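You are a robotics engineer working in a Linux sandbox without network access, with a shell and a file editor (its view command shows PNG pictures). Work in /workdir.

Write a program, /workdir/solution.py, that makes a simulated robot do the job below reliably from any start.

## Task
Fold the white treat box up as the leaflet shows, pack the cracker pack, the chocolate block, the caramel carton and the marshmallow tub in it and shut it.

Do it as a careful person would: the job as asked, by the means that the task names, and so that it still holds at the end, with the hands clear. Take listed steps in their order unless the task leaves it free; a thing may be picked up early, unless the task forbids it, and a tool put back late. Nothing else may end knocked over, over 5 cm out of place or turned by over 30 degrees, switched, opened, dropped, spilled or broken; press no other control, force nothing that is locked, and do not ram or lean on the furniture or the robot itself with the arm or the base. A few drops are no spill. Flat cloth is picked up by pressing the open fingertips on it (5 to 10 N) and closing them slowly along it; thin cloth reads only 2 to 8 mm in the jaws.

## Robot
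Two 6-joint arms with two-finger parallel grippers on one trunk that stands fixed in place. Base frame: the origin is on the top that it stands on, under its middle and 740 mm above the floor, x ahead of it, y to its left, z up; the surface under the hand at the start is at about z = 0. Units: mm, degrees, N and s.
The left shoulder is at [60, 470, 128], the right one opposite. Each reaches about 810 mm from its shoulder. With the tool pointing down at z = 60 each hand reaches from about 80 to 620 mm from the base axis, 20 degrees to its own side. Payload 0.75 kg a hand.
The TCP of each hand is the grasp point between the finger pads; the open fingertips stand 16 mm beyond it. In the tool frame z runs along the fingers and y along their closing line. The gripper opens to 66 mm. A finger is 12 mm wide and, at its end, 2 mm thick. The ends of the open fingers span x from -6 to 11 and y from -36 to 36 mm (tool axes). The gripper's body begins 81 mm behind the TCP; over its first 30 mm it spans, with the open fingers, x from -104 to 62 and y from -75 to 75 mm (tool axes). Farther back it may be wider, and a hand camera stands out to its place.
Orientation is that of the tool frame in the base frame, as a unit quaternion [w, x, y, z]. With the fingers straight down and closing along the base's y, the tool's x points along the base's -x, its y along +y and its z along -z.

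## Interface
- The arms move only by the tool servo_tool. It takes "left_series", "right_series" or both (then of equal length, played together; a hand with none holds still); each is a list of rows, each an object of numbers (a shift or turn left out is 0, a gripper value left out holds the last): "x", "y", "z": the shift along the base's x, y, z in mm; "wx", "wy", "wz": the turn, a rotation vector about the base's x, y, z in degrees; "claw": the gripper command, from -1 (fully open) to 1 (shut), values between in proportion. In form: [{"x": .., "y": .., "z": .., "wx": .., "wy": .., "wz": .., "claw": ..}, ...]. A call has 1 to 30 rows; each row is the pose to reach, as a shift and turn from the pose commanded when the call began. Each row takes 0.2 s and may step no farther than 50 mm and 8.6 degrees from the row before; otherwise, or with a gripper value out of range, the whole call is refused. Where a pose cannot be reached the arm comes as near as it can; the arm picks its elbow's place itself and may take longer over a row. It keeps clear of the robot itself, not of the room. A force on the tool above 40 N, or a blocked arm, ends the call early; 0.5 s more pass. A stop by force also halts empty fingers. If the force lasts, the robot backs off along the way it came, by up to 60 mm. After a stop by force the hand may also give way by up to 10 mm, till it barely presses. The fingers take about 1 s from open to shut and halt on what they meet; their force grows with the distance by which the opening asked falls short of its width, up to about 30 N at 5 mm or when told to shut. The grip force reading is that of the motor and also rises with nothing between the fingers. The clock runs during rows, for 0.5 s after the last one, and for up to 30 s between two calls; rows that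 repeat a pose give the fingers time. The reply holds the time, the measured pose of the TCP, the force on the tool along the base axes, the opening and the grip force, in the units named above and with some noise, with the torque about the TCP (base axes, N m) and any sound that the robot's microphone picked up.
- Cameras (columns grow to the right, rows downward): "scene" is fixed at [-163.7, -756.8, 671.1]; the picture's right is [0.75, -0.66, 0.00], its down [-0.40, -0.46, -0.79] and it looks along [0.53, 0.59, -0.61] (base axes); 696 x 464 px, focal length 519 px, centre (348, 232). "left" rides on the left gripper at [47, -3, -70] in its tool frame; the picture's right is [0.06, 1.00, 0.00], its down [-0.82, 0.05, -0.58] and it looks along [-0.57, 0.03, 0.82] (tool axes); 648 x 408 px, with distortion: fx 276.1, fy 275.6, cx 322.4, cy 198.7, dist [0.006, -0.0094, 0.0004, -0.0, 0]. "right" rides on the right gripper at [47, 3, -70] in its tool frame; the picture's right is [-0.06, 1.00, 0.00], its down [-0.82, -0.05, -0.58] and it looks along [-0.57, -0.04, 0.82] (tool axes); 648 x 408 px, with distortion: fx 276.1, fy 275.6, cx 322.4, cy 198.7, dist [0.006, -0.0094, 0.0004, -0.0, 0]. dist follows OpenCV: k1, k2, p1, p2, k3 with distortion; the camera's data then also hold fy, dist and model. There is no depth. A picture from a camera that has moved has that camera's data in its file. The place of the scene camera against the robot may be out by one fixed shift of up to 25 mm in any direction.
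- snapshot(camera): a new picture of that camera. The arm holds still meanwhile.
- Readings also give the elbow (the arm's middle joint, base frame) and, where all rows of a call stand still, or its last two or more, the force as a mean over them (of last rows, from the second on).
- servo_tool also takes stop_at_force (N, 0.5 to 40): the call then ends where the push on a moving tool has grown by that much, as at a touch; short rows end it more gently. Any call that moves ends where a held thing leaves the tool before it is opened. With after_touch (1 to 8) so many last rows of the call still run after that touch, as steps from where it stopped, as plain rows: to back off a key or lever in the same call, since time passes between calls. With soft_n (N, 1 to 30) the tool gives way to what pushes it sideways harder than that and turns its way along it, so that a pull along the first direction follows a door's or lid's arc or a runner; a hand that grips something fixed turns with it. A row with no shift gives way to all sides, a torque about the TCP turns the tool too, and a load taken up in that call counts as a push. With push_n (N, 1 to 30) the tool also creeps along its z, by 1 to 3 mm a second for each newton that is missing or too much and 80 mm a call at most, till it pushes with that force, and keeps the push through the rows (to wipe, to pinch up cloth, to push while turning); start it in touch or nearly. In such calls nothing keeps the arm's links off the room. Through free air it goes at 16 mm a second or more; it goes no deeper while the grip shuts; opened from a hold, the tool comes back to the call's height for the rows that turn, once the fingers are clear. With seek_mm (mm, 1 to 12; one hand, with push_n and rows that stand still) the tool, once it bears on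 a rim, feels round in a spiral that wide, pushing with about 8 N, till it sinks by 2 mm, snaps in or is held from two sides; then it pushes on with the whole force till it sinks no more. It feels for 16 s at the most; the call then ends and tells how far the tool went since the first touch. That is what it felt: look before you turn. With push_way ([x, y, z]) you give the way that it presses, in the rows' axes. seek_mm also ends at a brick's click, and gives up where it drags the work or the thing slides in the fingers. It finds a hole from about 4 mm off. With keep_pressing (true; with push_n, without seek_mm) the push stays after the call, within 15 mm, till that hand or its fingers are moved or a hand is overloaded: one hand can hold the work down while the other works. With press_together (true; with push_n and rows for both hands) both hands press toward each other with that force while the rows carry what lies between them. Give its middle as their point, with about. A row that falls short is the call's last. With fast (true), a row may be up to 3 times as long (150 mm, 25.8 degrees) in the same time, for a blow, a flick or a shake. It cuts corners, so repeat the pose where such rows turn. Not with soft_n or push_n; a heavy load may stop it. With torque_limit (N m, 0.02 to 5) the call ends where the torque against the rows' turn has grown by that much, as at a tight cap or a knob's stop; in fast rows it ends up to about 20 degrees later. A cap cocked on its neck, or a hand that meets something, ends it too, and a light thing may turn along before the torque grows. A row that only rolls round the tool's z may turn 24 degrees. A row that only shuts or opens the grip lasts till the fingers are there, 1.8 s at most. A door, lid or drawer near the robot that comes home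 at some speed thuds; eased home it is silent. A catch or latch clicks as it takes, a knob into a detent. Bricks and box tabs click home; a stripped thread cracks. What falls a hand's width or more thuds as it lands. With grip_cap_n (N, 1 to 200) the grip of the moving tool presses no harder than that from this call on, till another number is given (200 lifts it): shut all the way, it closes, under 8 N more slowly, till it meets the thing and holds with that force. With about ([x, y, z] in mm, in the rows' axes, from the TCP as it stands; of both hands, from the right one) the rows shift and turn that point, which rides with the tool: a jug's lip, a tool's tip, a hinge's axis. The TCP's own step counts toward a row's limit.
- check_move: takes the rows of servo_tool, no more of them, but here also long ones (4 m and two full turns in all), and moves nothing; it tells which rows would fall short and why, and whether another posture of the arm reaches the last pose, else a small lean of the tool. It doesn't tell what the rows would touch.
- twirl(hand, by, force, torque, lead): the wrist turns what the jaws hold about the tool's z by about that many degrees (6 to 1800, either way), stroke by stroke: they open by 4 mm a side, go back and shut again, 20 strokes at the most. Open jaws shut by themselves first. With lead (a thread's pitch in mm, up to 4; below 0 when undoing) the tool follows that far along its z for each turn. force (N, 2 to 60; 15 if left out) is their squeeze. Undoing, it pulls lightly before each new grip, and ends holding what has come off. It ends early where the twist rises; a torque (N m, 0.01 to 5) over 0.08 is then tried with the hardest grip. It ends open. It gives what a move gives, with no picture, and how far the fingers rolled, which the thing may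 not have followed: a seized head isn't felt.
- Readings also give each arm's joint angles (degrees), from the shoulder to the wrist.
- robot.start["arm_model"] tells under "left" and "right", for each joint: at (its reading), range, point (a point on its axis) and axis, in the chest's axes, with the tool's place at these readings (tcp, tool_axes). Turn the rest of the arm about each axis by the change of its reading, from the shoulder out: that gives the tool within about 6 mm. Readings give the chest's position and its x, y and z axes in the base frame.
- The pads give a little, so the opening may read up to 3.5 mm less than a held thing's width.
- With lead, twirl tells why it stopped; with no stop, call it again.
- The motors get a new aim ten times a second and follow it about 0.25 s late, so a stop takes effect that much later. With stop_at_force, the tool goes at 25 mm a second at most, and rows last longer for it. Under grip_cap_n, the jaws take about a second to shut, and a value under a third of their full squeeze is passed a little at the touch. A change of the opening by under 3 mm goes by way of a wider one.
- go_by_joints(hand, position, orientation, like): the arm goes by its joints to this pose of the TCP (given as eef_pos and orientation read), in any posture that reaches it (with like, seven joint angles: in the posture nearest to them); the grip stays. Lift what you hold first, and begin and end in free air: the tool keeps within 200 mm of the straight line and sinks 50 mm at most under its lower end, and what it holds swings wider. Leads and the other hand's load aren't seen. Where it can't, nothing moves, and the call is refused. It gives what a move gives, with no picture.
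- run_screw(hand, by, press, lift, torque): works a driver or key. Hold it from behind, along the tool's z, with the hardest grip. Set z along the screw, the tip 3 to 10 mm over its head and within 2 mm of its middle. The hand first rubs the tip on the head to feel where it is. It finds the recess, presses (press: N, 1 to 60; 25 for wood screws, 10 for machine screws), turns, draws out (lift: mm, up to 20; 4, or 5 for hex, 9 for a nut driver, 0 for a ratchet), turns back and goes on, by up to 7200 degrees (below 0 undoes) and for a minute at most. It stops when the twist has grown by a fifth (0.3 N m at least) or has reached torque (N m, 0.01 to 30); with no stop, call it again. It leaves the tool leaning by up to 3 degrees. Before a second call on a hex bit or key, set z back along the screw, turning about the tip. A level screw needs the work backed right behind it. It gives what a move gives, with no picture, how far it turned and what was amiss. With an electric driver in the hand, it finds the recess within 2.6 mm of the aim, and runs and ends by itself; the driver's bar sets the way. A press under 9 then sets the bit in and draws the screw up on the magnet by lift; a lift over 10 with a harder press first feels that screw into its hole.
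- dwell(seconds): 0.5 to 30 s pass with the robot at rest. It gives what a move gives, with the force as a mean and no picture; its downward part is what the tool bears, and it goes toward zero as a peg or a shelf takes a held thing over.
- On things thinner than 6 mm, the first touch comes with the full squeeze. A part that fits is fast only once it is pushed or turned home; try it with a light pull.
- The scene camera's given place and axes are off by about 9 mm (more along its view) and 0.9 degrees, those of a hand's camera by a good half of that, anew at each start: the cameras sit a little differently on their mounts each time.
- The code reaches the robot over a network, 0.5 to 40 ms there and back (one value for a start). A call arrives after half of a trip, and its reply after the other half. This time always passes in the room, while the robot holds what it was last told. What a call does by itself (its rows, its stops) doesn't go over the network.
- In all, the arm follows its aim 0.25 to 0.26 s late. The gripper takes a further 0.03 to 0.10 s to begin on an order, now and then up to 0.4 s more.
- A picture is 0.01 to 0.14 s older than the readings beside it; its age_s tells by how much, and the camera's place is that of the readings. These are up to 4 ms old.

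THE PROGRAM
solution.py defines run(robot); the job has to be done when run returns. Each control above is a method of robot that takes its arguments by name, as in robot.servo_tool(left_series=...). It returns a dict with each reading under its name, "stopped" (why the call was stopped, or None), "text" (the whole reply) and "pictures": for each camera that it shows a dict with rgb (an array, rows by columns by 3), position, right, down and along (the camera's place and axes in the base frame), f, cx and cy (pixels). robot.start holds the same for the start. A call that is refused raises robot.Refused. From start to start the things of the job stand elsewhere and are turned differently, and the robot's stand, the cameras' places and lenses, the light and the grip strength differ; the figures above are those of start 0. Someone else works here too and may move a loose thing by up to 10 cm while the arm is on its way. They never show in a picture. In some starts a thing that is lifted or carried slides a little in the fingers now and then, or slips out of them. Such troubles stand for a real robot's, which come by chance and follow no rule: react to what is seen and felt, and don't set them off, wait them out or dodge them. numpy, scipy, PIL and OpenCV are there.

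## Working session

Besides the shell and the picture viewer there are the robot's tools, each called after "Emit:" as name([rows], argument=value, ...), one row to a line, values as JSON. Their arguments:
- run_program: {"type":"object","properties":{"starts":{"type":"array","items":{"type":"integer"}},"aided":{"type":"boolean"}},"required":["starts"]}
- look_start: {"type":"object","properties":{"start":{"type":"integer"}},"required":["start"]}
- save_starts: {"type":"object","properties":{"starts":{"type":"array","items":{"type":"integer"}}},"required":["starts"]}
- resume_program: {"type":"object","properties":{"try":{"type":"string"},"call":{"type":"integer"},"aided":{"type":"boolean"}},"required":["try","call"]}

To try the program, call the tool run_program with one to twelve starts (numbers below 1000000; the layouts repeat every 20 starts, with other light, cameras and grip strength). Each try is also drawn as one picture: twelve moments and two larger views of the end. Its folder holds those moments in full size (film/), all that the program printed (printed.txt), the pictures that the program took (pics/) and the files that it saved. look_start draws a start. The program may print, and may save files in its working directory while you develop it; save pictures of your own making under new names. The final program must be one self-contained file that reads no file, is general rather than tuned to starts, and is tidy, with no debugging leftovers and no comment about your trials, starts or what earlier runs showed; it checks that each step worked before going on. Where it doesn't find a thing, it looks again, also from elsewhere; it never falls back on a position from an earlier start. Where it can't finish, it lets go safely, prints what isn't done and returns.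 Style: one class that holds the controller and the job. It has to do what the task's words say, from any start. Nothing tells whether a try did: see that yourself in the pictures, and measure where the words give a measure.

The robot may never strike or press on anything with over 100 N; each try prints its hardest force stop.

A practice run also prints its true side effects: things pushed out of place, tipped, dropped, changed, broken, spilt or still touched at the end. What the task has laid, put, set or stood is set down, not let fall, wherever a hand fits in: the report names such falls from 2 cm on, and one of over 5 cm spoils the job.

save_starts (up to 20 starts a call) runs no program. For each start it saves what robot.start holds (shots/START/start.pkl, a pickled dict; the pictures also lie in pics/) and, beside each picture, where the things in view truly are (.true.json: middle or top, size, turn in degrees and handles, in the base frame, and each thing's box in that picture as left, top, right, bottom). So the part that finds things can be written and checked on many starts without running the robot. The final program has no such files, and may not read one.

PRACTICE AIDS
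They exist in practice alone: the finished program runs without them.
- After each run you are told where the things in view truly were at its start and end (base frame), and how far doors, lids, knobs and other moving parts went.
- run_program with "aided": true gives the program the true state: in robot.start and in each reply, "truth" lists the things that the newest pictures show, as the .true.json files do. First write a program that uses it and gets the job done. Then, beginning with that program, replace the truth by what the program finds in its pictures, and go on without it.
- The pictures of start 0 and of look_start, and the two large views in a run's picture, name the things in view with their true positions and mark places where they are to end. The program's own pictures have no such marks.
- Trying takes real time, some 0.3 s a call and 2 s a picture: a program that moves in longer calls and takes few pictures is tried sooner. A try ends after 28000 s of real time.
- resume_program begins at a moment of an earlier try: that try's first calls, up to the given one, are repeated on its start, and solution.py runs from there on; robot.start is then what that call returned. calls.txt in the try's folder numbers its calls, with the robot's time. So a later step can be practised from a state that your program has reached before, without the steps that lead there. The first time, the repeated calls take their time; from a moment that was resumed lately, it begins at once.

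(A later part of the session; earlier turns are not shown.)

```bash
cd /workdir/src && python fw.py 059_start300:594:640 059_start301:564:604 059_start302:563:604 059_start305:549:590; cat ../runs/062*/out.txt; ls ../runs | tail -30 | tr '\n' ' '
```

```text
059_start300 607:70/17/32(46,127)F11,-0 609:89/12/23(87,73)F10,3 610:92/24/41(78,63)F7,7 611:92/43/46(74,55)F5,9 612:81/24/24(93,71)F2,-2 613:88/36/35(78,63)F7,2 614:87/49/44(77,56)F6,5 615:91/48/48(73,53)F9,12 616:88/45/87(74,39)F4,6 617:88/45/96(74,34)F4,10 618:89/47/103(75,28)F5,6 619:89/47/106(73,21)F10,3 620:90/51/114(80,16)F-1,14 621:88/42/109(70,4)F-7,-0 622:90/32/126(76,4)F-16,-6 623:90/33/128(76,4)F-20,-11 624:88/34/114(69,4)F2,0 625:90/32/128(77,3)F-7,-6 626:90/32/130(77,4)F-20,-10 627:79/7/97(66,3)F-8,3 628:77/6/99(68,3)F-16,-6 629:61/12/101(73,6)F-8,-10 630:73/9/100(72,3)F9,1 631:72/9/99(72,3)F-5,-5
059_start301 577:74/30/11(44,127)F13,-3 579:89/24/8(86,75)F8,3 580:91/46/16(76,64)F4,6 581:91/58/23(73,57)F6,10 582:82/32/9(90,75)F-1,0 583:85/51/14(80,65)F7,4 584:88/63/18(75,58)F7,5 585:89/76/19(72,51)F8,6 586:89/98/21(73,41)F6,6 587:89/98/41(75,33)F6,8 588:89/97/52(76,28)F10,3 589:88/97/49(72,24)F12,3 590:89/97/62(77,18)F4,15 591:89/96/58(69,7)F5,-1 592:90/70/110(89,8)F0,0 593:90/77/102(81,8)F3,-3 594:90/81/98(79,101)F-1,-2 595:90/81/98(78,102)F0,-3 596:90/81/98(78,102)F-0,-3 597:90/81/98(78,103)F-1,-2 598:90/81/98(123,180)F-3,1 600:90/81/98(14,181)F1,-0 602:90/81/98(67,111)F-11,1
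059_start302 576:76/15/17(46,129)F12,-1 578:90/12/13(90,75)F9,4 579:92/30/25(78,66)F7,8 580:92/50/28(73,57)F11,11 581:82/28/13(91,75)F-2,-0 582:87/43/18(81,66)F8,4 583:88/54/22(76,60)F6,6 584:91/65/25(72,53)F1,7 585:88/97/27(76,40)F6,5 586:88/98/42(76,33)F7,8 587:88/97/53(76,27)F8,5 588:88/97/50(72,25)F9,2 589:89/97/61(77,19)F1,17 590:89/97/58(69,7)F-0,-0 591:90/70/106(86,8)F0,-3 592:90/71/108(87,9)F-18,-4 593:90/77/102(81,11)F-3,-2 594:90/78/101(81,104)F-4,-1 595:90/78/101(81,104)F-1,-2 596:90/78/101(81,104)F0,-2 597:90/78/101(81,105)F-0,-2 598:90/78/101(125,179)F1,-2 600:90/78/101(14,182)F8,-4 602:90/78/101(70,116)F-4,-0
059_start305 562:76/11/23(48,126)F9,1 564:91/10/19(89,73)F9,3 565:92/24/34(78,65)F5,9 566:92/46/37(73,56)F3,11 567:82/27/19(92,71)F2,-0 568:84/44/29(81,63)F6,4 569:87/52/33(77,58)F5,7 570:91/55/38(73,53)F6,10 571:91/50/76(74,42)F4,11 572:91/50/90(74,35)F2,11 573:88/54/100(76,27)F6,6 574:89/53/102(74,21)F9,3 575:89/55/111(79,11)F-3,6 576:88/48/105(71,3)F1,-2 577:90/34/124(76,3)F-14,-2 578:90/34/126(76,4)F-12,-7 579:88/35/112(69,3)F-4,1 580:90/34/126(76,3)F-18,-2 581:90/34/128(76,4)F-12,-13 582:79/11/95(65,3)F-5,2 583:77/11/97(67,3)F-5,-6 584:62/14/100(72,6)F-2,-12 585:78/10/98(67,3)F-2,3 586:77/10/99(68,3)F-5,-8 587:62/13/100(73,6)F-11,-9
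(91, 34) 91/26/43(78,62)F4,9 s82 e94; (91, 60) 89/50/47(76,54)F1,10 s83 e96; (80, 76) 84/56/60(83,50)F-2,6 s85 e89; (68, 96) 88/53/97(88,47)F-7,8 s86 e89; (60, 110) 89/53/107(90,46)F-6,10 s87 e90; 615 ! row 8 (left hand): left the tool  LS85 RS85 LFE89 RFE89 FW54 WT29 IW61
615 Traceback (most recent call last):
  File "solution.py", line 1451, in run
    try: experiment(j)
  File "solution.py", line 1462, in experiment
    j.move(LEFT,j.over_front(60,70,R),j.over_front(55,20),step=7); tell(j,'rel')
  File "solution.py", line 318, in move
    self.move_both({hand: waypoints}, **options)
  File "solution.py", line 1405, in move_both
    try: super().move_both(ways,**k)
  File "solution.py", line 313, in move_both
    raise InterruptedError(stop)
InterruptedError: stopped in row 8 (left hand): the held thing left the tool; the commanded pose is now the measured one

049_start201 049_start203 049_start204 049_start208 050_start204 051_start201 051_start203 051_start204 052_start203 053_start210 053_start211 053_start230 053_start250 054_start203 054_start211 055_start203 056_start203 057_start203 058_start203 059_start300 059_start301 059_start302 059_start305 059_start307 059_start310 059_start311 059_start314 060_start307 061_start307 062_start300 
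```

View /workdir/start0/pics/000_scene.png

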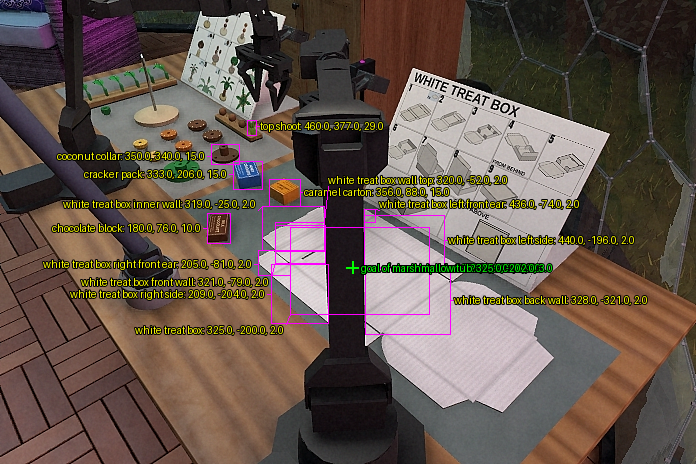

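```bash
cd /workdir/src && cat > x6.py <<'E'
def tell(j,tag):
    r=j.robot; p,T=j.pose(LEFT); f=(p-T[:,1]*j.opening(LEFT)/2-placed(r.box+j.shift,NO_FORCE))@rot(z=j.box[2])
    print('%s %.0f/%.0f/%.0f(%.0f,%.0f)F%.0f,%.0f s%.0f'%(tag,r.ang('front wall'),r.ang('wall top'),r.ang('inner wall'),f[1],f[2],*j.reading['left_force'][1:],r.ang('far side')),end='; ',file=r.out,flush=True)
def experiment(j):
    R,P=13,22
    j.move(LEFT,j.over_front(70,10),j.over_front(48,-5),j.over_front(45,-5,R),j.over_front(48,-5,R),*(j.over_front(a,10,R,push=4) for a in range(56,93,6)),settle=0,slippery=True); tell(j,'in')
    for b in range(16,100,18):
        j.move(LEFT,*(j.over_front(91,c,R,P,np.interp(c,(30,70),(6,0))) for c in np.r_[b:b+18:6]),settle=0,slippery=True); tell(j,b+12)
    for b in range(106,156,18): j.roll_front(np.r_[b:b+18:6]); tell(j,b+12)
    j.pinch_front(); tell(j,'pinch'); j.let_go(); tell(j,'end'); j.say(j.robot.box+j.shift-j.box)
E
python st.py 059_start300 609; ./mk.sh state.py x6.py
```

```text
(no output)
```

Emit:
resume_program(try="059_start300", call=609, aided=true)

```text
start 300: the program ran to its end; ended at 1150 s after 7 calls; force stops 1, the hardest at 40 N; side effects: treat box is still touched; treat box inner is still touched; picture: runs/063_start300/film.png
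truly, at the start (base frame, mm): white treat box middle [325.0, -200.0, 2.0], turned -178.0 degrees; cracker pack middle [333.0, 206.0, 15.0], turned -112.0 degrees; white treat box inside top [325.0, -202.0, 3.0], turned -178.0 degrees; chocolate block middle [180.0, 76.0, 10.0], turned -125.0 degrees; caramel carton middle [356.0, 88.0, 15.0], turned 95.0 degrees; marshmallow tub middle [500.0, 114.0, 18.0], turned -9.0 degrees; white treat box inner wall middle [319.0, -25.0, 2.0], turned to 0.0 degrees (shut 90.0, open 0.0); white treat box front wall middle [321.0, -79.0, 2.0], turned to -0.0 degrees (shut 90.0, open 0.0); white treat box right side middle [209.0, -204.0, 2.0], turned to 0.0 degrees (shut 90.0, open 0.0); white treat box wall top middle [320.0, -52.0, 2.0], turned to -0.0 degrees (shut 90.0, open 0.0); white treat box left side middle [440.0, -196.0, 2.0], turned to 0.0 degrees (shut 90.0, open 0.0); white treat box right front ear middle [205.0, -81.0, 2.0], turned to -0.0 degrees (shut 90.0, open 0.0); white treat box back wall middle [328.0, -321.0, 2.0], turned to -0.0 degrees (shut 90.0, open 0.0); coconut collar middle [350.0, 340.0, 15.0], turned -90.0 degrees; white treat box left front ear middle [436.0, -74.0, 2.0], turned to -0.0 degrees (shut 90.0, open 0.0); white treat box right back ear middle [213.0, -324.0, 2.0], turned to 0.0 degrees (shut 90.0, open 0.0)
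truly, at the end (base frame, mm): white treat box middle [263.0, -85.0, 2.0], turned -179.0 degrees; cracker pack middle [103.0, 220.0, 15.0], turned -112.0 degrees; white treat box inside top [263.0, -86.0, 3.0], turned -179.0 degrees; chocolate block middle [18.0, 277.0, 10.0], turned -124.0 degrees; caramel carton middle [571.0, 259.0, 15.0], turned 95.0 degrees; marshmallow tub middle [500.0, 114.0, 18.0], turned -9.0 degrees; white treat box wall top middle [262.0, 5.0, 51.0], turned to 50.2 degrees (shut 90.0, open 0.0); white treat box inner wall middle [262.0, -22.0, 56.0], turned to 26.8 degrees (shut 90.0, open 0.0); white treat box front wall middle [262.0, 10.0, 26.0], turned to 95.5 degrees (shut 90.0, open 0.0); white treat box back wall middle [265.0, -205.0, 2.0], turned to 0.1 degrees (shut 90.0, open 0.0); white treat box left front ear middle [335.0, -8.0, 30.0], turned to 126.4 degrees (shut 90.0, open 0.0); white treat box right front ear middle [188.0, -10.0, 29.0], turned to 128.5 degrees (shut 90.0, open 0.0); white treat box right side middle [167.0, -86.0, 25.0], turned to 78.9 degrees (shut 90.0, open 0.0); white treat box left side middle [359.0, -83.0, 25.0], turned to 78.4 degrees (shut 90.0, open 0.0); white treat box left back ear middle [366.0, -203.0, 24.0], turned to -11.5 degrees (shut 90.0, open 0.0); white treat box right back ear middle [162.0, -205.0, 24.0], turned to -15.1 degrees (shut 90.0, open 0.0)
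truly, parts that move: white treat box inner wall turns from 90 (shut) to 0 (open) degrees: 0 at the start, 0 to 37.4 on the way, 26.8 at the end; white treat box front wall turns from 90 (shut) to 0 (open) degrees: -0 at the start, -0 to 95.5 on the way, 95.5 at the end; white treat box right side turns from 90 (shut) to 0 (open) degrees: 0 at the start, 0 to 81.3 on the way, 78.9 at the end; white treat box wall top turns from 90 (shut) to 0 (open) degrees: -0 at the start, -0 to 50.3 on the way, 50.2 at the end; white treat box left side turns from 90 (shut) to 0 (open) degrees: 0 at the start, 0 to 81.8 on the way, 78.4 at the end; white treat box right front ear turns from 90 (shut) to 0 (open) degrees: -0 at the start, -0 to 128.5 on the way, 128.5 at the end; white treat box back wall turns from 90 (shut) to 0 (open) degrees: -0 at the start, -0 to 0.1 on the way, 0.1 at the end; white treat box left front ear turns from 90 (shut) to 0 (open) degrees: -0 at the start, -0 to 126.4 on the way, 126.4 at the end
```

```bash
cd /workdir; cat runs/063*/out.txt
```

```text
in 91/13/22(91,64)F11,3 s82; 28 95/24/34(83,61)F5,10 s79; 46 95/42/37(79,56)F5,10 s78; 64 95/44/35(79,56)F10,18 s78; 82 95/46/33(79,56)F12,25 s79; 100 95/48/32(79,56)F12,29 s79; 616 ! row 2 (left hand):  at 40 N n  LS78 RS79 LFE126 RFE128 FW96 WT50 IW27
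616 solution.py", line 1463, in experiment
    for b in range(106,156,18): j.roll_front(np.r_[b:b+18:6]); tell(j,b+12)
  File "solution.py", line 1153, in roll_front
    self.move(LEFT, *(self.over_front(91, b, np.interp(b, (20, 110, 160), (21, 24, 42)),
                                      np.interp(b, (110, 140), (17, 0)),
                                      np.interp(b, (30, 70, 120, 140), (6, 0, 0, 6)))
                      for b in leg), settle=0, slippery=True)
  File "solution.py", line 318, in move
    self.move_both({hand: waypoints}, **options)
  File "solution.py", line 1405, in move_both
    try: super().move_both(ways,**k)
  File "solution.py", line 313, in move_both
    raise InterruptedError(stop)
InterruptedError: stopped in row 2 (left hand): the force on the tool passed its limit at 40 N (the readings are from after the stop); the commanded pose is now the measured one
```

```bash
cd /workdir/src && python - <<'E'
from ed import *
between('x6.py','def experiment',None,'''def experiment(j):
    R=13
    j.move(LEFT,j.over_front(70,10),j.over_front(48,-5),j.over_front(45,-5,R),j.over_front(48,-5,R),*(j.over_front(a,10,R,push=4) for a in range(56,93,6)),settle=0,slippery=True); tell(j,'in')
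    j.move(LEFT,*(j.over_front(89,c,R,17,3) for c in np.r_[16:59:6]),settle=0,slippery=True); tell(j,'p1')
    j.move(LEFT,j.over_front(80,60,R,2),settle=0,slippery=True); tell(j,'rel')
    for b,P in ((70,8),(80,16),(90,22),(100,26),(110,28)):
        j.move(LEFT,j.over_front(85,b,R,0,P),settle=1,slippery=True); tell(j,b)
    for b in range(106,156,18): j.roll_front(np.r_[b:b+18:6]); tell(j,b+12)
    j.pinch_front(); tell(j,'pinch'); j.let_go(); tell(j,'end'); j.say(j.robot.box+j.shift-j.box)
''')
sub('x6.py',"s%.0f'%","s%.0f e%.0f'%"); sub('x6.py',"r.ang('far side'))","r.ang('far side'),r.ang('far front ear'))")
E
./mk.sh state.py x6.py
```

```text
(no output)
```

Emit:
resume_program(try="059_start300", call=609, aided=true)

```text
start 300: the program ran to its end; ended at 1169 s after 17 calls; force stops 0; side effects: none; picture: runs/064_start300/film.png
truly, at the start (base frame, mm): white treat box middle [325.0, -200.0, 2.0], turned -178.0 degrees; cracker pack middle [333.0, 206.0, 15.0], turned -112.0 degrees; white treat box inside top [325.0, -202.0, 3.0], turned -178.0 degrees; chocolate block middle [180.0, 76.0, 10.0], turned -125.0 degrees; caramel carton middle [356.0, 88.0, 15.0], turned 95.0 degrees; marshmallow tub middle [500.0, 114.0, 18.0], turned -9.0 degrees; white treat box inner wall middle [319.0, -25.0, 2.0], turned to 0.0 degrees (shut 90.0, open 0.0); white treat box front wall middle [321.0, -79.0, 2.0], turned to -0.0 degrees (shut 90.0, open 0.0); white treat box right side middle [209.0, -204.0, 2.0], turned to 0.0 degrees (shut 90.0, open 0.0); white treat box wall top middle [320.0, -52.0, 2.0], turned to -0.0 degrees (shut 90.0, open 0.0); white treat box left side middle [440.0, -196.0, 2.0], turned to 0.0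 degrees (shut 90.0, open 0.0); white treat box right front ear middle [205.0, -81.0, 2.0], turned to -0.0 degrees (shut 90.0, open 0.0); white treat box back wall middle [328.0, -321.0, 2.0], turned to -0.0 degrees (shut 90.0, open 0.0); coconut collar middle [350.0, 340.0, 15.0], turned -90.0 degrees; white treat box left front ear middle [436.0, -74.0, 2.0], turned to -0.0 degrees (shut 90.0, open 0.0); white treat box right back ear middle [213.0, -324.0, 2.0], turned to 0.0 degrees (shut 90.0, open 0.0)
truly, at the end (base frame, mm): white treat box middle [263.0, -85.0, 2.0], turned -179.0 degrees; cracker pack middle [103.0, 220.0, 15.0], turned -112.0 degrees; white treat box inside top [263.0, -86.0, 3.0], turned -179.0 degrees; chocolate block middle [18.0, 277.0, 10.0], turned -124.0 degrees; caramel carton middle [571.0, 259.0, 15.0], turned 95.0 degrees; marshmallow tub middle [500.0, 114.0, 18.0], turned -9.0 degrees; white treat box wall top middle [262.0, 9.0, 50.0], turned to 77.7 degrees (shut 90.0, open 0.0); white treat box inner wall middle [262.0, 5.0, 27.0], turned to 101.3 degrees (shut 90.0, open 0.0); white treat box front wall middle [262.0, 12.0, 26.0], turned to 89.5 degrees (shut 90.0, open 0.0); white treat box left front ear middle [325.0, 9.0, 26.0], turned to 89.6 degrees (shut 90.0, open 0.0); white treat box right front ear middle [199.0, 8.0, 26.0], turned to 89.6 degrees (shut 90.0, open 0.0); white treat box right side middle [171.0, -86.0, 26.0], turned to 88.6 degrees (shut 90.0, open 0.0); white treat box left side middle [355.0, -84.0, 26.0], turned to 88.6 degrees (shut 90.0, open 0.0); white treat box back wall middle [265.0, -205.0, 2.0], turned to 0.1 degrees (shut 90.0, open 0.0); white treat box left back ear middle [362.0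, -203.0, 25.0], turned to -11.5 degrees (shut 90.0, open 0.0); white treat box right back ear middle [165.0, -205.0, 25.0], turned to -15.0 degrees (shut 90.0, open 0.0)
truly, parts that move: white treat box inner wall turns from 90 (shut) to 0 (open) degrees: 0 at the start, 0 to 108.7 on the way, 101.3 at the end; white treat box front wall turns from 90 (shut) to 0 (open) degrees: -0 at the start, -0 to 92.5 on the way, 89.5 at the end; white treat box right side turns from 90 (shut) to 0 (open) degrees: 0 at the start, 0 to 90 on the way, 88.6 at the end; white treat box wall top turns from 90 (shut) to 0 (open) degrees: -0 at the start, -0 to 97.5 on the way, 77.7 at the end; white treat box left side turns from 90 (shut) to 0 (open) degrees: 0 at the start, 0 to 90 on the way, 88.6 at the end; white treat box right front ear turns from 90 (shut) to 0 (open) degrees: -0 at the start, -0 to 115.4 on the way, 89.6 at the end; white treat box back wall turns from 90 (shut) to 0 (open) degrees: -0 at the start, -0 to 0.2 on the way, 0.1 at the end; white treat box left front ear turns from 90 (shut) to 0 (open) degrees: -0 at the start, -0 to 115.5 on the way, 89.6 at the end
```

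```bash
cd /workdir; cat runs/064*/out.txt
```

```text
in 91/13/22(91,64)F11,2 s82 e98; p1 92/49/36(81,56)F3,13 s81 e116; rel 84/33/26(93,62)F-9,0 s81 e92; 70 87/46/31(87,58)F6,6 s81 e92; 80 85/60/38(87,54)F-1,14 s84 e91; 90 85/86/38(87,48)F0,15 s90 e89; 100 86/86/40(86,47)F6,20 s90 e89; 110 89/98/61(84,36)F-2,13 s90 e90; 118 88/96/52(71,22)F8,2 s90 e90; 136 89/96/58(74,20)F11,2 s90 e90; 154 89/96/63(77,18)F-2,20 s90 e90; pinch 90/72/109(89,4)F-5,-0 s88 e90; end 90/78/101(80,101)F4,-3 s89 e90; 626 [ 0.3 -0.4 -0.4]
```

```bash
cd /workdir/src && python - <<'E'
from ed import *
f='f_fold.py'
sub(f,"inset, tilt = 71 - length, self.tilt","inset, tilt = 71 - length, -2.2")
sub(f,"""            self.move(hand, at(tilt - self.ramp, OPEN, inset, PRESS), at(tilt, OPEN, inset, PRESS, 56), jaw=1.5,
                      settle=0, grip_cap_n=12)""","""            self.move(hand, at(tilt - 1.2, OPEN, inset, PRESS), at(tilt, OPEN, inset, PRESS, 58),
                      jaw=1.5, settle=0, grip_cap_n=12)""")
between(f,"        for leg in np.array_split(path, len(path) // 6 + 1):","            way_back +=","""        effort = min(self.attempt // 2, 3) + 2 if flat else 0
        for leg in np.array_split(path, len(path) // 6 + 1):
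            self.move(hand, *(at(a, span, inset, np.interp(angle, (132, 148), (PRESS, force)) + 1.2 * effort,
                                 span - np.interp(angle - a, (70, 110), (8, 3)) - effort,
                                 pull=np.interp(angle - a, (50, 80), (PULL + 2.2 * effort, 0)))
                              for angle, a, span in leg[::-1 - flat][::-1]), settle=0, slippery=True,
                      **{"grip_cap_n": 12.5 + 2 * effort} if flat else {})
""")
between(f,"        if bend > 75:\n","        self.pinch_front()\n        self.let_go()","""        if bend > 75:
            self.move(LEFT, *(self.under_front(FRONT + 35 * ray(angle), angle / 20 * ray(angle + 90))
                              for angle in range(22, 89, 6)), step=15)
        else:
            self.crease_wall_top()
        self.roll_front(np.r_[(bend - 5 if bend > 75 else 106):156:6])
""")
sub(f,"    def roll_front(self, bends):",'''    def crease_wall_top(self):
        """Bends the narrow top of the front wall down onto the ears, pressing close to its crease."""
        self.move(LEFT, self.over_front(45, -25, 70), self.over_front(45, -40, 30), self.over_front(45, -5),
                  *(self.over_front(angle, 10, push=4) for angle in range(56, 93, 6)), settle=0)
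        self.move(LEFT, *(self.over_front(89, bend, push=17, press=3) for bend in range(16, 59, 6)),
                  settle=0, slippery=True)
        self.move(LEFT, self.over_front(80, 60, push=2), settle=0, slippery=True)
        for bend, press in (70, 8), (80, 16), (90, 22), (100, 26), (110, 28):
            self.move(LEFT, self.over_front(85, bend, press=press), settle=1, slippery=True)

    def roll_front(self, bends):''')
sub(f,"def over_front(self, angle, bend, radius=22,","def over_front(self, angle, bend, radius=13,")
sub(f,"np.array_split(bends, len(bends) // 3)","np.array_split(bends, len(bends) // 3 or 1)")
between('dbg.py',"        g=np.random.default_rng","        s.lift=","")
sub('dbg.py',"(s.ramp,s.tilt,s.skip)","s.attempt")
E
cat ../runs/060*/out.txt ../runs/061*/out.txt | cut -c1-220; grep -v '^[0-9]* !' ../runs/059_start311/out.txt | cut -c1-400;  grep -v '^[0-9]* !' ../runs/059_start314/out.txt | cut -c1-400
```

```text
246 {'pic': 1} t2.2 w65.1 g11 a0.6 | t0.7 w65.1 g11 a2.6 | t-2.3 w65.1 g11 a6.8 | t-6.4 w64.5 g10 a12.3
255 {'cap': 17, 'press': 25} t2.3 w65.1 g15 a0.4 | t0.7 w65.1 g15 a2.6 | t-2.1 w65.1 g14 a6.4 | t-6.3 w64.5 g15 a12.4
264 {'cap': 8} t2.3 w65.4 g8 a0.5 | t0.6 w65.4 g8 a2.8 | t-2.2 w65.4 g7 a6.6 | t-6.3 w62.9 g0 a0.1
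273 {'pull': 10} t2.3 w64.8 g10 a0.3 | t0.6 w64.8 g11 a2.7 | t-2.3 w64.5 g10 a6.8 | t-6.5 w64.2 g10 a12.6
282 {'pull': -4} t2.2 w64.5 g10 a0.3 | t0.5 w64.5 g10 a2.6 | t-2.8 w64.2 g9 a6.9 | t-6.8 w58.6 g1 a0.1
291 {'pitch': 6} t2.4 w63.2 g9 a0.2 | t1.0 w63.2 g9 a1.9 | t-2.5 w62.9 g12 a6.7 | t-6.3 w62.6 g11 a11.7
300 {'pitch': -6} t2.2 w65.1 g11 a0.3 | t0.6 w65.1 g11 a2.6 | t-2.3 w65.1 g10 a6.5 | t-6.3 w64.8 g9 a12.1
309 {'yaw': 12} t2.4 w64.8 g10 a0.7 | t0.2 w64.8 g10 a3.7 | t-2.3 w64.5 g9 a7.2 | t-6.2 w64.2 g12 a12.1
318 {'yaw': -12} t1.9 w65.1 g11 a0.6 | t0.8 w65.1 g11 a2.3 | t-2.2 w64.8 g11 a6.4 | t-6.3 w57.7 g0 a0.1
327 {'tilt': -3.4} t3.0 w58.3 g6 a0.2 | t0.2 w57.7 g11 a3.4 | t-2.6 w57.7 g11 a6.8 | t-6.6 w57.4 g10 a11.8
336 {'tilt': -1.5} t1.4 w65.1 g11 a1.1 | t0.6 w65.1 g11 a2.2 | t-2.3 w64.8 g10 a6.1 | t-6.6 w56.7 g0 a0.0
345 {'press': 26} t2.5 w65.1 g11 a0.1 | t0.9 w65.1 g12 a2.4 | t-2.2 w64.8 g10 a6.6 | t-6.1 w64.5 g9 a12.0
354 {'press': 12} t2.5 w58.6 g5 a0.6 | t0.5 w53.6 g6 a2.9 | t-2.0 w53.6 g5 a5.9 | t-6.3 w51.1 g0 a0.0
242 {} F15 w64.8 g12 a1 | F19 w55.2 g0 a0 | F19 w55.2 g0 a0 | F18 w53.3 g0 a0
251 {'pull': 9} F13 w63.5 g11 a0 | F21 w62.9 g10 a14 | F19 w55.8 g0 a0 | F16 w52.1 g0 a0
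260 {'cap': 17} F15 w65.4 g11 a0 | F19 w56.4 g0 a0 | F19 w54.9 g0 a0 | F19 w54.9 g0 a0
269 {'cap': 17, 'pull': 9} F14 w64.8 g10 a0 | F19 w59.2 g12 a12 | F21 w58.9 g10 a16 | F19 w58.6 g10 a19
278 {'cap': 17, 'pull': 9, 'pitch': 8} F17 w63.9 g11 a3 | F20 w57.7 g7 a16 | F21 w57.4 g11 a20 | F21 w57.4 g12 a22
287 {'cap': 17, 'pull': 9, 'pitch': -8} F16 w61.1 g7 a6 | F19 w54.2 g8 a18 | F19 w53.9 g7 a22 | F19 w53.9 g7 a23
296 {'cap': 17, 'pull': 9, 'yaw': 15} F14 w63.9 g10 a6 | F20 w57.0 g8 a18 | F20 w56.7 g7 a22 | F21 w56.7 g6 a24
305 {'cap': 17, 'pull': 14} F16 w65.1 g11 a7 | F20 w58.9 g10 a20 | F22 w58.6 g9 a23 | F23 w58.3 g8 a26
314 {'cap': 25, 'pull': 9, 'press': 24} F14 w65.1 g11 a8 | F26 w57.4 g6 a15 | F27 w57.0 g6 a18 | F28 w57.0 g9 a21
56 cal True [8, 9] box [295.2 -86.6 -13.6] shift [ 1.4 -3.5 -0.7] res 0.29
0 #ffc survey
56 #ft survey
88 #smta
94 #scpa l !104 the left hand cannot reach [236. 220.  86.] l !114 the left hand cannot reach [236. 220.  86.] l !124 the left hand cannot reach [236. 220.  86.] l !134 the left hand cannot reach [236. 220.  86.] l !144 the left hand cannot reach [238. 221.  86.] l !154 the left hand cannot reach [236. 220.  86.] l !164 the left hand cannot reach [236. 220.  86.] l !174 the left hand cannot reach 
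174 FAILED
56 cal True [9, 8] box [ 297. -170.  -35.] shift [-3.4 -0.4  0.2] res 0.53
0 #ffc survey
56 #ft survey
92 #smta l
112 #scpa l !117 the left hand cannot reach [182.  28.  87.] l
141 #scca l
161 #scba l
183 #sctm | slide | !212 force | slide | !250 force | slide | slide | slide | slide
330 FAILED
```

```bash
cd /workdir/src && cat > t4.py <<'E'
from load import *
for d,n in (('059_start311',104),('059_start314',117)):
    L=pickle.load(open(f'/workdir/runs/{d}/log.pkl','rb')); l=[l for l in L if l['n']==n][-1]; J=job(l); J.reading=l
    name='cracker pack'; pose=J.treats[name]; g=J.choose_grip(name,pose); t=J.spare_pose(name,g); print(pose,g,t)
    tip,tool=J.grip_pose(name,t,g[2])
    J.move=lambda h,*w,**k:[print(x[0],J.inverse(h,x[0],J.goal[h][1] if x[1] is None else x[1])) for x in w]
    J.travel(LEFT,tip+46*UP,tool,0,over=0)
E
python t4.py
```

```text
[228.3 206.1 236. ] ('left', 0, 0) [320. 266. 236.]
[241.8 229.2 108.5] [ 52.9  -7.1 118.3   0.   68.7 112.9]
[251.3 233.4 101.8] [ 51.   -6.1 118.7  -0.   67.4  88.2]
[260.8 237.6  95. ] [ 49.2  -5.1 118.9  -0.   66.1  63.4]
[270.3 241.8  88.2] [ 47.3  -3.9 119.1  -0.   64.9  38.6]
[279.8 245.9  81.5] [ 45.5  -2.7 119.1   0.   63.6  13.9]
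[289.3 250.1  74.8] [ 43.8  -1.5 119.1   0.   62.4 -10.9]
[298.8 254.3  68. ] [ 42.1  -0.1 118.9   0.   61.2 -35.7]
[308.3 258.5  61.2] [ 40.4   1.3 118.7  -0.   60.1 -60.4]
[317.8 262.7  54.5] [ 38.8   2.7 118.3  -0.   59.  -85.2]
[317.8 262.7  54.5] [ 38.8   2.7 118.3  -0.   59.  -85.2]
[184.8  25.1 316. ] ('left', 0, 0) [ 92. 242. 316.]
[181.1  29.1  93.5] [  74.6   21.8   82.7    0.    75.5 -153.4]
[170.3  55.4  88.6] [  75.1   16.9   91.3    0.    71.8 -129.5]
[159.6  81.6  83.8] [  75.6   12.2   99.2   -0.    68.7 -105.7]
[148.8 107.9  78.9] [ 76.2   7.7 106.5  -0.   65.9 -81.8]
[138.  134.2  74. ] [ 76.9   3.3 113.3   0.   63.4 -58. ]
[127.2 160.4  69.1] [ 77.7  -1.1 119.8   0.   61.3 -34.1]
[116.4 186.7  64.2] [ 78.7  -5.5 126.    0.   59.5 -10.3]
[105.7 213.   59.4] [ 79.9 -10.  131.9   0.   58.1  13.6]
[ 94.9 239.2  54.5] [ 81.4 -14.7 137.6  -0.   57.1  37.4]
[ 94.9 239.2  54.5] [ 81.4 -14.7 137.6  -0.   57.1  37.4]
```

```bash
cd /workdir/src && python - <<'E'
from ed import *
f='d_treats.py'
sub(f,"        self.approach(hand, (tip + 38 * UP, tool, OPEN))","        self.travel(hand, tip + 60 * UP, tool, over=85)\n        self.approach(hand, (tip + 38 * UP, tool))")
sub(f,"""        stretch = max(0, 65 - self.inverse(hand, tip + 60 * UP, tool)[2])
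        return 200 + min(self.room(tip, tool), 50) - 2 * stretch - 300 * (1 + tool[2, 2])""","""        q = self.inverse(hand, tip + 60 * UP, tool)
        strain = 2 * max(0, 65 - q[2]) + abs(q[5]) / 50
        return 200 + min(self.room(tip, tool), 50) - strain - 300 * (1 + tool[2, 2])""")
E
cat > sl.py <<'E'
# slides: planned vs true change
from load import *
for d in sorted(sum((glob.glob(f'/workdir/runs/{a}*') for a in sys.argv[1:]),[])):
    L=pickle.load(open(d+'/log.pkl','rb')); o=[]; last=None
    for l in L:
        if 'fit' in l:
            b=l['tbox'].copy(); b[2]=wrap(b[2])
            if last is not None and norm(b-last)>12: o.append('%d:%s>%s'%(l['n'],last.round().astype(int),b.round().astype(int)))
            last=b
    print(d[-3:],' '.join(' '.join(o).split()).replace('[ ','['))
E
python sl.py 059
```

```text
300 178:[325 -200 2]>[261 -81 2] 234:[261 -81 2]>[241 -74 1] 263:[241 -74 1]>[229 -78 1] 330:[210 -83 2]>[224 -74 2] 388:[219 -77 2]>[256 -79 4] 493:[273 -80 3]>[244 -73 1] 538:[244 -71 1]>[263 -74 2] 679:[260 -83 1]>[266 -62 3]
301 201:[155 -187 -10]>[248 -79 0] 284:[237 -83 0]>[217 -85 1] 319:[214 -86 1]>[230 -75 1] 377:[227 -77 1]>[264 -76 3] 483:[280 -74 2]>[250 -72 0] 644:[251 -84 0]>[236 69 1] 715:[235 71 1]>[259 76 2] 789:[254 75 0]>[300 77 2]
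302 199:[235 -217 23]>[254 -87 5] 274:[252 -81 4]>[238 -77 1] 378:[222 -83 1]>[263 -82 3] 484:[275 -83 3]>[247 -76 1] 644:[250 -78 0]>[229 66 1] 715:[230 64 1]>[263 71 2] 782:[245 73 -3]>[269 71 -1] 825:[269 71 -1]>[302 74 1]
305 159:[258 -138 24]>[248 -80 8] 357:[225 -86 4]>[253 -80 4] 463:[268 -83 4]>[240 -75 0] 508:[241 -75 0]>[260 -77 1]
307 176:[239 -193 -13]>[256 -87 -4] 232:[256 -87 -4]>[243 -78 -2] 420:[211 -84 -2]>[228 -77 0]
310 167:[231 -58 -1]>[250 -72 0] 334:[222 -82 1]>[262 -77 2] 377:[270 -78 2]>[283 -78 1] 453:[294 -75 1]>[254 -74 0] 621:[255 -79 0]>[233 49 1] 640:[233 49 1]>[228 71 1] 711:[228 72 0]>[258 71 2] 786:[243 70 -2]>[294 72 1] 883:[290 60 1]>[303 71 1] 1084:[297 53 2]>[304 70 1]
311 
314 205:[300 -170 -35]>[259 -100 -25] 224:[259 -100 -25]>[270 -84 -18]
```

```bash
cd /workdir/src && python show.py 059_start314 191 216 lr | cut -c1-200; grep '^[0-9]* !' ../runs/059_start314/out.txt
```

```text
192 L[-324.4 383. 220.7] off[1 0 1] t0.2 F[-1 0 -1] w65.5 g0 R[1.6 151.4 34.6] off[1 1 5] t0.3 F[0 1 3] w66.1 g0 box[297 -170 -35]  
193 L[-324.5 382.7 220.7] off[1 0 1] t0.2 F[-1 0 0] w65.5 g0 R[1.6 150.3 15.6] off[1 0 -1] t0.1 F[2 2 -2] w66.1 g0  
194 L[-324.5 382.7 220.7] off[1 0 1] t0.2 F[0 0 -1] w65.5 g0 R[1.2 149.3 6. ] off[1 -1 1] t-0.0 F[0 0 8] w66.1 g0  
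195 L[-200.7 384.3 220.6] off[1 0 1] t0.2 F[0 0 0] w65.5 g0 R[0.3 149.3 5.8] off[17 0 1] t-0.2 F[0 -11 10] w65.8 g0 box[262 -104 -26]  
196 L[-198.4 384.6 220.6] off[1 0 1] t0.2 F[-1 0 0] w65.5 g0 R[0.6 149.1 6.1] off[15 0 2] t-0.2 F[3 -4 7] w65.8 g0  
197 L[-187.4 386.9 220.6] off[1 0 1] t0.2 F[0 0 0] w65.5 g0 R[0.7 149.3 6.2] off[8 1 2] t-0.2 F[6 10 2] w65.8 g0 box[256 -100 -25]  
198 L[-187.6 387.2 220.6] off[1 0 1] t0.2 F[0 1 0] w65.5 g0 R[-6.5 148.9 98.9] off[1 0 -1] t-0.2 F[3 4 -1] w66.1 g0  
199 L[-187.7 387. 220.6] off[1 0 1] t0.2 F[0 0 0] w65.5 g0 R[-51.4 -26.6 140.4] off[1 -1 0] t-0.1 F[0 0 0] w66.1 g0  
201 L[-187.7 387. 220.6] off[1 0 1] t0.2 F[1 0 0] w65.5 g0 R[57.1 -29. 139.8] off[0 -2 0] t0.1 F[0 0 -1] w66.1 g0  
203 L[-187.7 387. 220.5] off[1 0 0] t0.2 F[0 0 0] w65.5 g0 R[2.4 32.4 76.3] off[-1 -1 1] t-0.1 F[-2 -4 -3] w66.1 g0  
206 L[-187.1 387.3 220.5] off[1 0 0] t0.2 F[1 0 0] w65.5 g0 R[-0.9 -164.1 32.9] off[1 0 3] t-0.1 F[-2 -2 4] w66.1 g0  
207 L[-187.1 387.3 220.5] off[1 0 0] t0.2 F[0 1 0] w65.5 g0 R[-1.6 -165.8 16.3] off[0 -1 0] t0.1 F[2 2 -4] w66.1 g0  
208 L[-188.6 386.3 220.5] off[1 0 0] t0.2 F[0 -1 0] w65.5 g0 R[-1. -164.2 5.7] off[0 1 1] t-0.1 F[-4 -5 16] w65.8 g0  
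209 L[-1.4 12.7 37.5] off[-1 -2 8] t0.6 F[0 1 2] w65.5 g0 R[-1. -164.3 5.8] off[0 1 1] t-0.2 F[-3 -5 19] w65.8 g0  
210 L[-2.7 12.8 18.5] off[-2 -2 2] t0.3 F[-4 9 -1] w65.5 g0 R[-1. -164.3 5.8] off[0 1 1] t-0.2 F[-2 -4 19] w65.8 g0  
211 L[-0.2 16.6 6.3] off[0 2 1] t-0.3 F[-7 14 7] w65.8 g0 R[-1. -164.3 5.8] off[0 1 1] t-0.2 F[-2 -4 19] w65.8 g0  
212 L[-3.8 18.1 8.1] off[0 0 0] t-0.0 F[-6 12 -1] w65.5 g0 R[-1.8 -167.1 6.4] off[0 0 0] t0.7 F[0 -1 3] w65.8 g0 box[267 -84 -18] STOP 
213 L[-3.3 17.7 8.6] off[1 0 1] t-0.1 F[-6 13 0] w65.5 g0 R[-1.8 -167. 6.4] off[0 0 0] t0.7 F[1 0 2] w65.8 g0  
214 L[-2.2 18.7 93.1] off[2 1 -7] t-0.3 F[0 0 -2] w65.5 g0 R[-1.9 -166.9 6.5] off[0 0 0] t0.7 F[0 0 2] w65.8 g0  
215 L[-2.1 18.6 93.5] off[2 1 -6] t-0.4 F[0 0 -3] w65.5 g0 R[-1.9 -166.9 6.5] off[0 0 0] t0.7 F[0 0 2] w65.8 g0  
216 L[-1.9 18.4 93.9] off[2 0 -6] t-0.2 F[2 -4 0] w65.5 g0 R[-1.2 -166.3 99.8] off[1 1 0] t0.4 F[0 0 0] w66.1 g0  
212 ! row 12 (right hand):  at 40 N (the read  
250 ! row 8 (right hand):  at 40 N   
```

```bash
cd /workdir/src && python - <<'E'
from ed import *
f='f_fold.py'
sub(f,"{RIGHT: -165, LEFT: 15} if start[1] > -130 else","{RIGHT: -165, LEFT: 15} if self.angles[\"far side\"] > 5 else")
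sub(f,"2.5 * way / max(norm(way), 10)","4.5 * way / max(norm(way), 12)")
sub(f,"not self.slide(BODY_PLACE, 15) and","not self.slide(BODY_PLACE, 20) and")
sub(f,'"sliding the card to the middle", 8','"sliding the card to the middle", 12')
sub(f,'self.angles["back wall"] > 20:','self.angles["back wall"] > 17:')
E
./mk.sh x2.py; cat dry.py | head -50; (python dry.py all0 > /tmp/d0 2>&1 &  python dry.py all1 > /tmp/d1 2>&1; wait); cut -c1-200 /tmp/d0 /tmp/d1
```

```text
# kinematic dry run: dry.py layout [try call]
import sys,pickle,json,glob,numpy as np,os
sys.path.insert(0,'/workdir'); sys.path.insert(0,'/workdir/dev'); os.makedirs('/workdir/tmp/'+sys.argv[1],exist_ok=True); os.chdir('/workdir/tmp/'+sys.argv[1])
import solution as S, base0 as K, geo
from scipy.spatial import cKDTree
class R:
    Refused=KeyError
    def __init__(s,st):
        s.start=pickle.load(open(f'/workdir/shots/{st}/start.pkl','rb')); s.start['truth']=sum([json.load(open(f))['things'] for f in glob.glob(f'/workdir/shots/{st}/pics/*.true.json')],[]); s.n=0; pics=s.start['pictures']; s.st=st
        if len(sys.argv)>2: s.start=[l for l in pickle.load(open(glob.glob(f'/workdir/runs/{sys.argv[2]}*/log.pkl')[0],'rb')) if l['n']<=int(sys.argv[3]) and 'left_eef_pos' in l][-1]; s.n=int(sys.argv[3])
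        s.p={h:(np.array(s.start[h+'_eef_pos']),K.q2R(s.start[h+'_orientation'])) for h in K.SH}; s.q={h:np.delete(s.start[h+'_joint angles'],2) for h in K.SH}; s.cur=dict(s.start); s.cur['pictures']=pics
        s.p={h:K.fk(h,q+K.SAG*K.grav(h,q)) for h,q in s.q.items()}
    def servo_tool(s,**k):
        s.n+=1; p0=dict(s.p); N=max(len(k.get(h+'_series',[])) for h in K.SH); m=dict(gap=99,z=99,leaf=99,pole=99,dq=0,q4=99)
        for i in range(N):
            for h in K.SH:
                if h+'_series' not in k: continue
                r=k[h+'_series'][i]; n=(p0[h][0]+[r[c] for c in 'xyz'],K.rv([r['w'+c] for c in 'xyz'])@p0[h][1])
                assert np.linalg.norm(n[0]-s.p[h][0])<50 and np.linalg.norm(K.vr(n[1]@s.p[h][1].T))<8.6,(s.n,i)
                s.p[h]=n; q=K.ik(h,*n,s.q[h]); m['dq']=max(m['dq'],abs(q-s.q[h]).max()); m['q4']=min(m['q4'],abs(q[4])); s.q[h]=q; n=K.fk(h,q-K.SAG*K.grav(h,q))
                s.cur[h+'_eef_pos']=n[0]; s.cur[h+'_orientation']=K.Rot.from_matrix(n[1]).as_quat()[[3,0,1,2]]; s.cur[h+'_grip_width']=min(66,(1-r['claw'])*33+9)
            B={h:(geo.BODY+[0,0,16])@s.p[h][1].T+s.p[h][0] for h in K.SH}; a=np.vstack(list(B.values()))
            m['gap']=min(m['gap'],cKDTree(B['left']).query(B['right'],distance_upper_bound=99)[0].min()); m['z']=min(m['z'],a[:,2].min()); m['leaf']=min(m['leaf'],s.leaf(np.vstack([a]+[(geo.fingers(66)+[0,0,16])@s.p[h][1].T+s.p[h][0] for h in K.SH]))); m['pole']=min(m['pole'],np.hypot(a[:,0]+.3*a[:,2],a[:,1]).min()-30)
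        bad={k:round(v) for k,v in m.items() if (v>dict(xmax=425,dq=22)[k] if k in('xmax','dq') else v<15)}
        for k,v in bad.items(): key=(S.CUR.title.replace(' the',''),k); BAD[key]=(max if k=='dq' else min)(BAD.get(key,v),v)
        return dict(s.cur)
    def leaf(s,a):
        t=[t for t in s.start['truth'] if t['name']=='box leaflet']
        if not t: return 99
        p=(a-[*t[0]['centre'][:2],0])@S.rot(z=t[0]['yaw']+90); return np.max([(-96.5+.73*p[:,2]-p[:,0])*.8,abs(p[:,1])-210,p[:,2]-265],0).min()
    def snapshot(s,camera): s.n+=1; return dict(s.cur)
    def dwell(s,seconds): s.n+=1; return dict(s.cur)
exec(open('/workdir/dev/base1.py').read().split('TIP=')[0],vars(K))
S.Dev.spot_blank=lambda s,v:s.robot.box
S.Dev.calibrate_on=lambda s,v,d:True
if os.path.exists('/workdir/src/dryfix.py'): exec(open('/workdir/src/dryfix.py').read())
for st in (range(int(sys.argv[1][3]),20,2) if sys.argv[1][:3]=='all' else [int(sys.argv[1])]):
    BAD={}; S.FULL=st in(1,3) or len(sys.argv[1])<3; S.run(R(st)); print(st,*['%s:%s=%d;'%(*k,v) for k,v in BAD.items()]); o=open('out.txt').read()
    if 'Error' in o or '!' in o or 'DONE' not in o: print(st,*[l[:230] for l in o.split('\n') if '!' in l],o[-400:] if 'Error' in o else '',sep='\n')
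print('dry done')
0
2
4
6
8
10
12
14
16
18
dry done
1 raising far side:z=5; raising near side:z=12; turning far front ear in:leaf=6; turning far back ear in:gap=9; turning near back ear in:gap=8; turning near back ear in:pole=15; creasing far wing:z=10
3 raising far side:z=5; raising near side:z=12; turning far back ear in:gap=9; turning near back ear in:gap=8; turning near back ear in:pole=15; creasing far wing:z=10; creasing near wing:z=15;
5
7
9 setting marshmallow tub aside:leaf=15;
11
13
15
17
19
dry done
```

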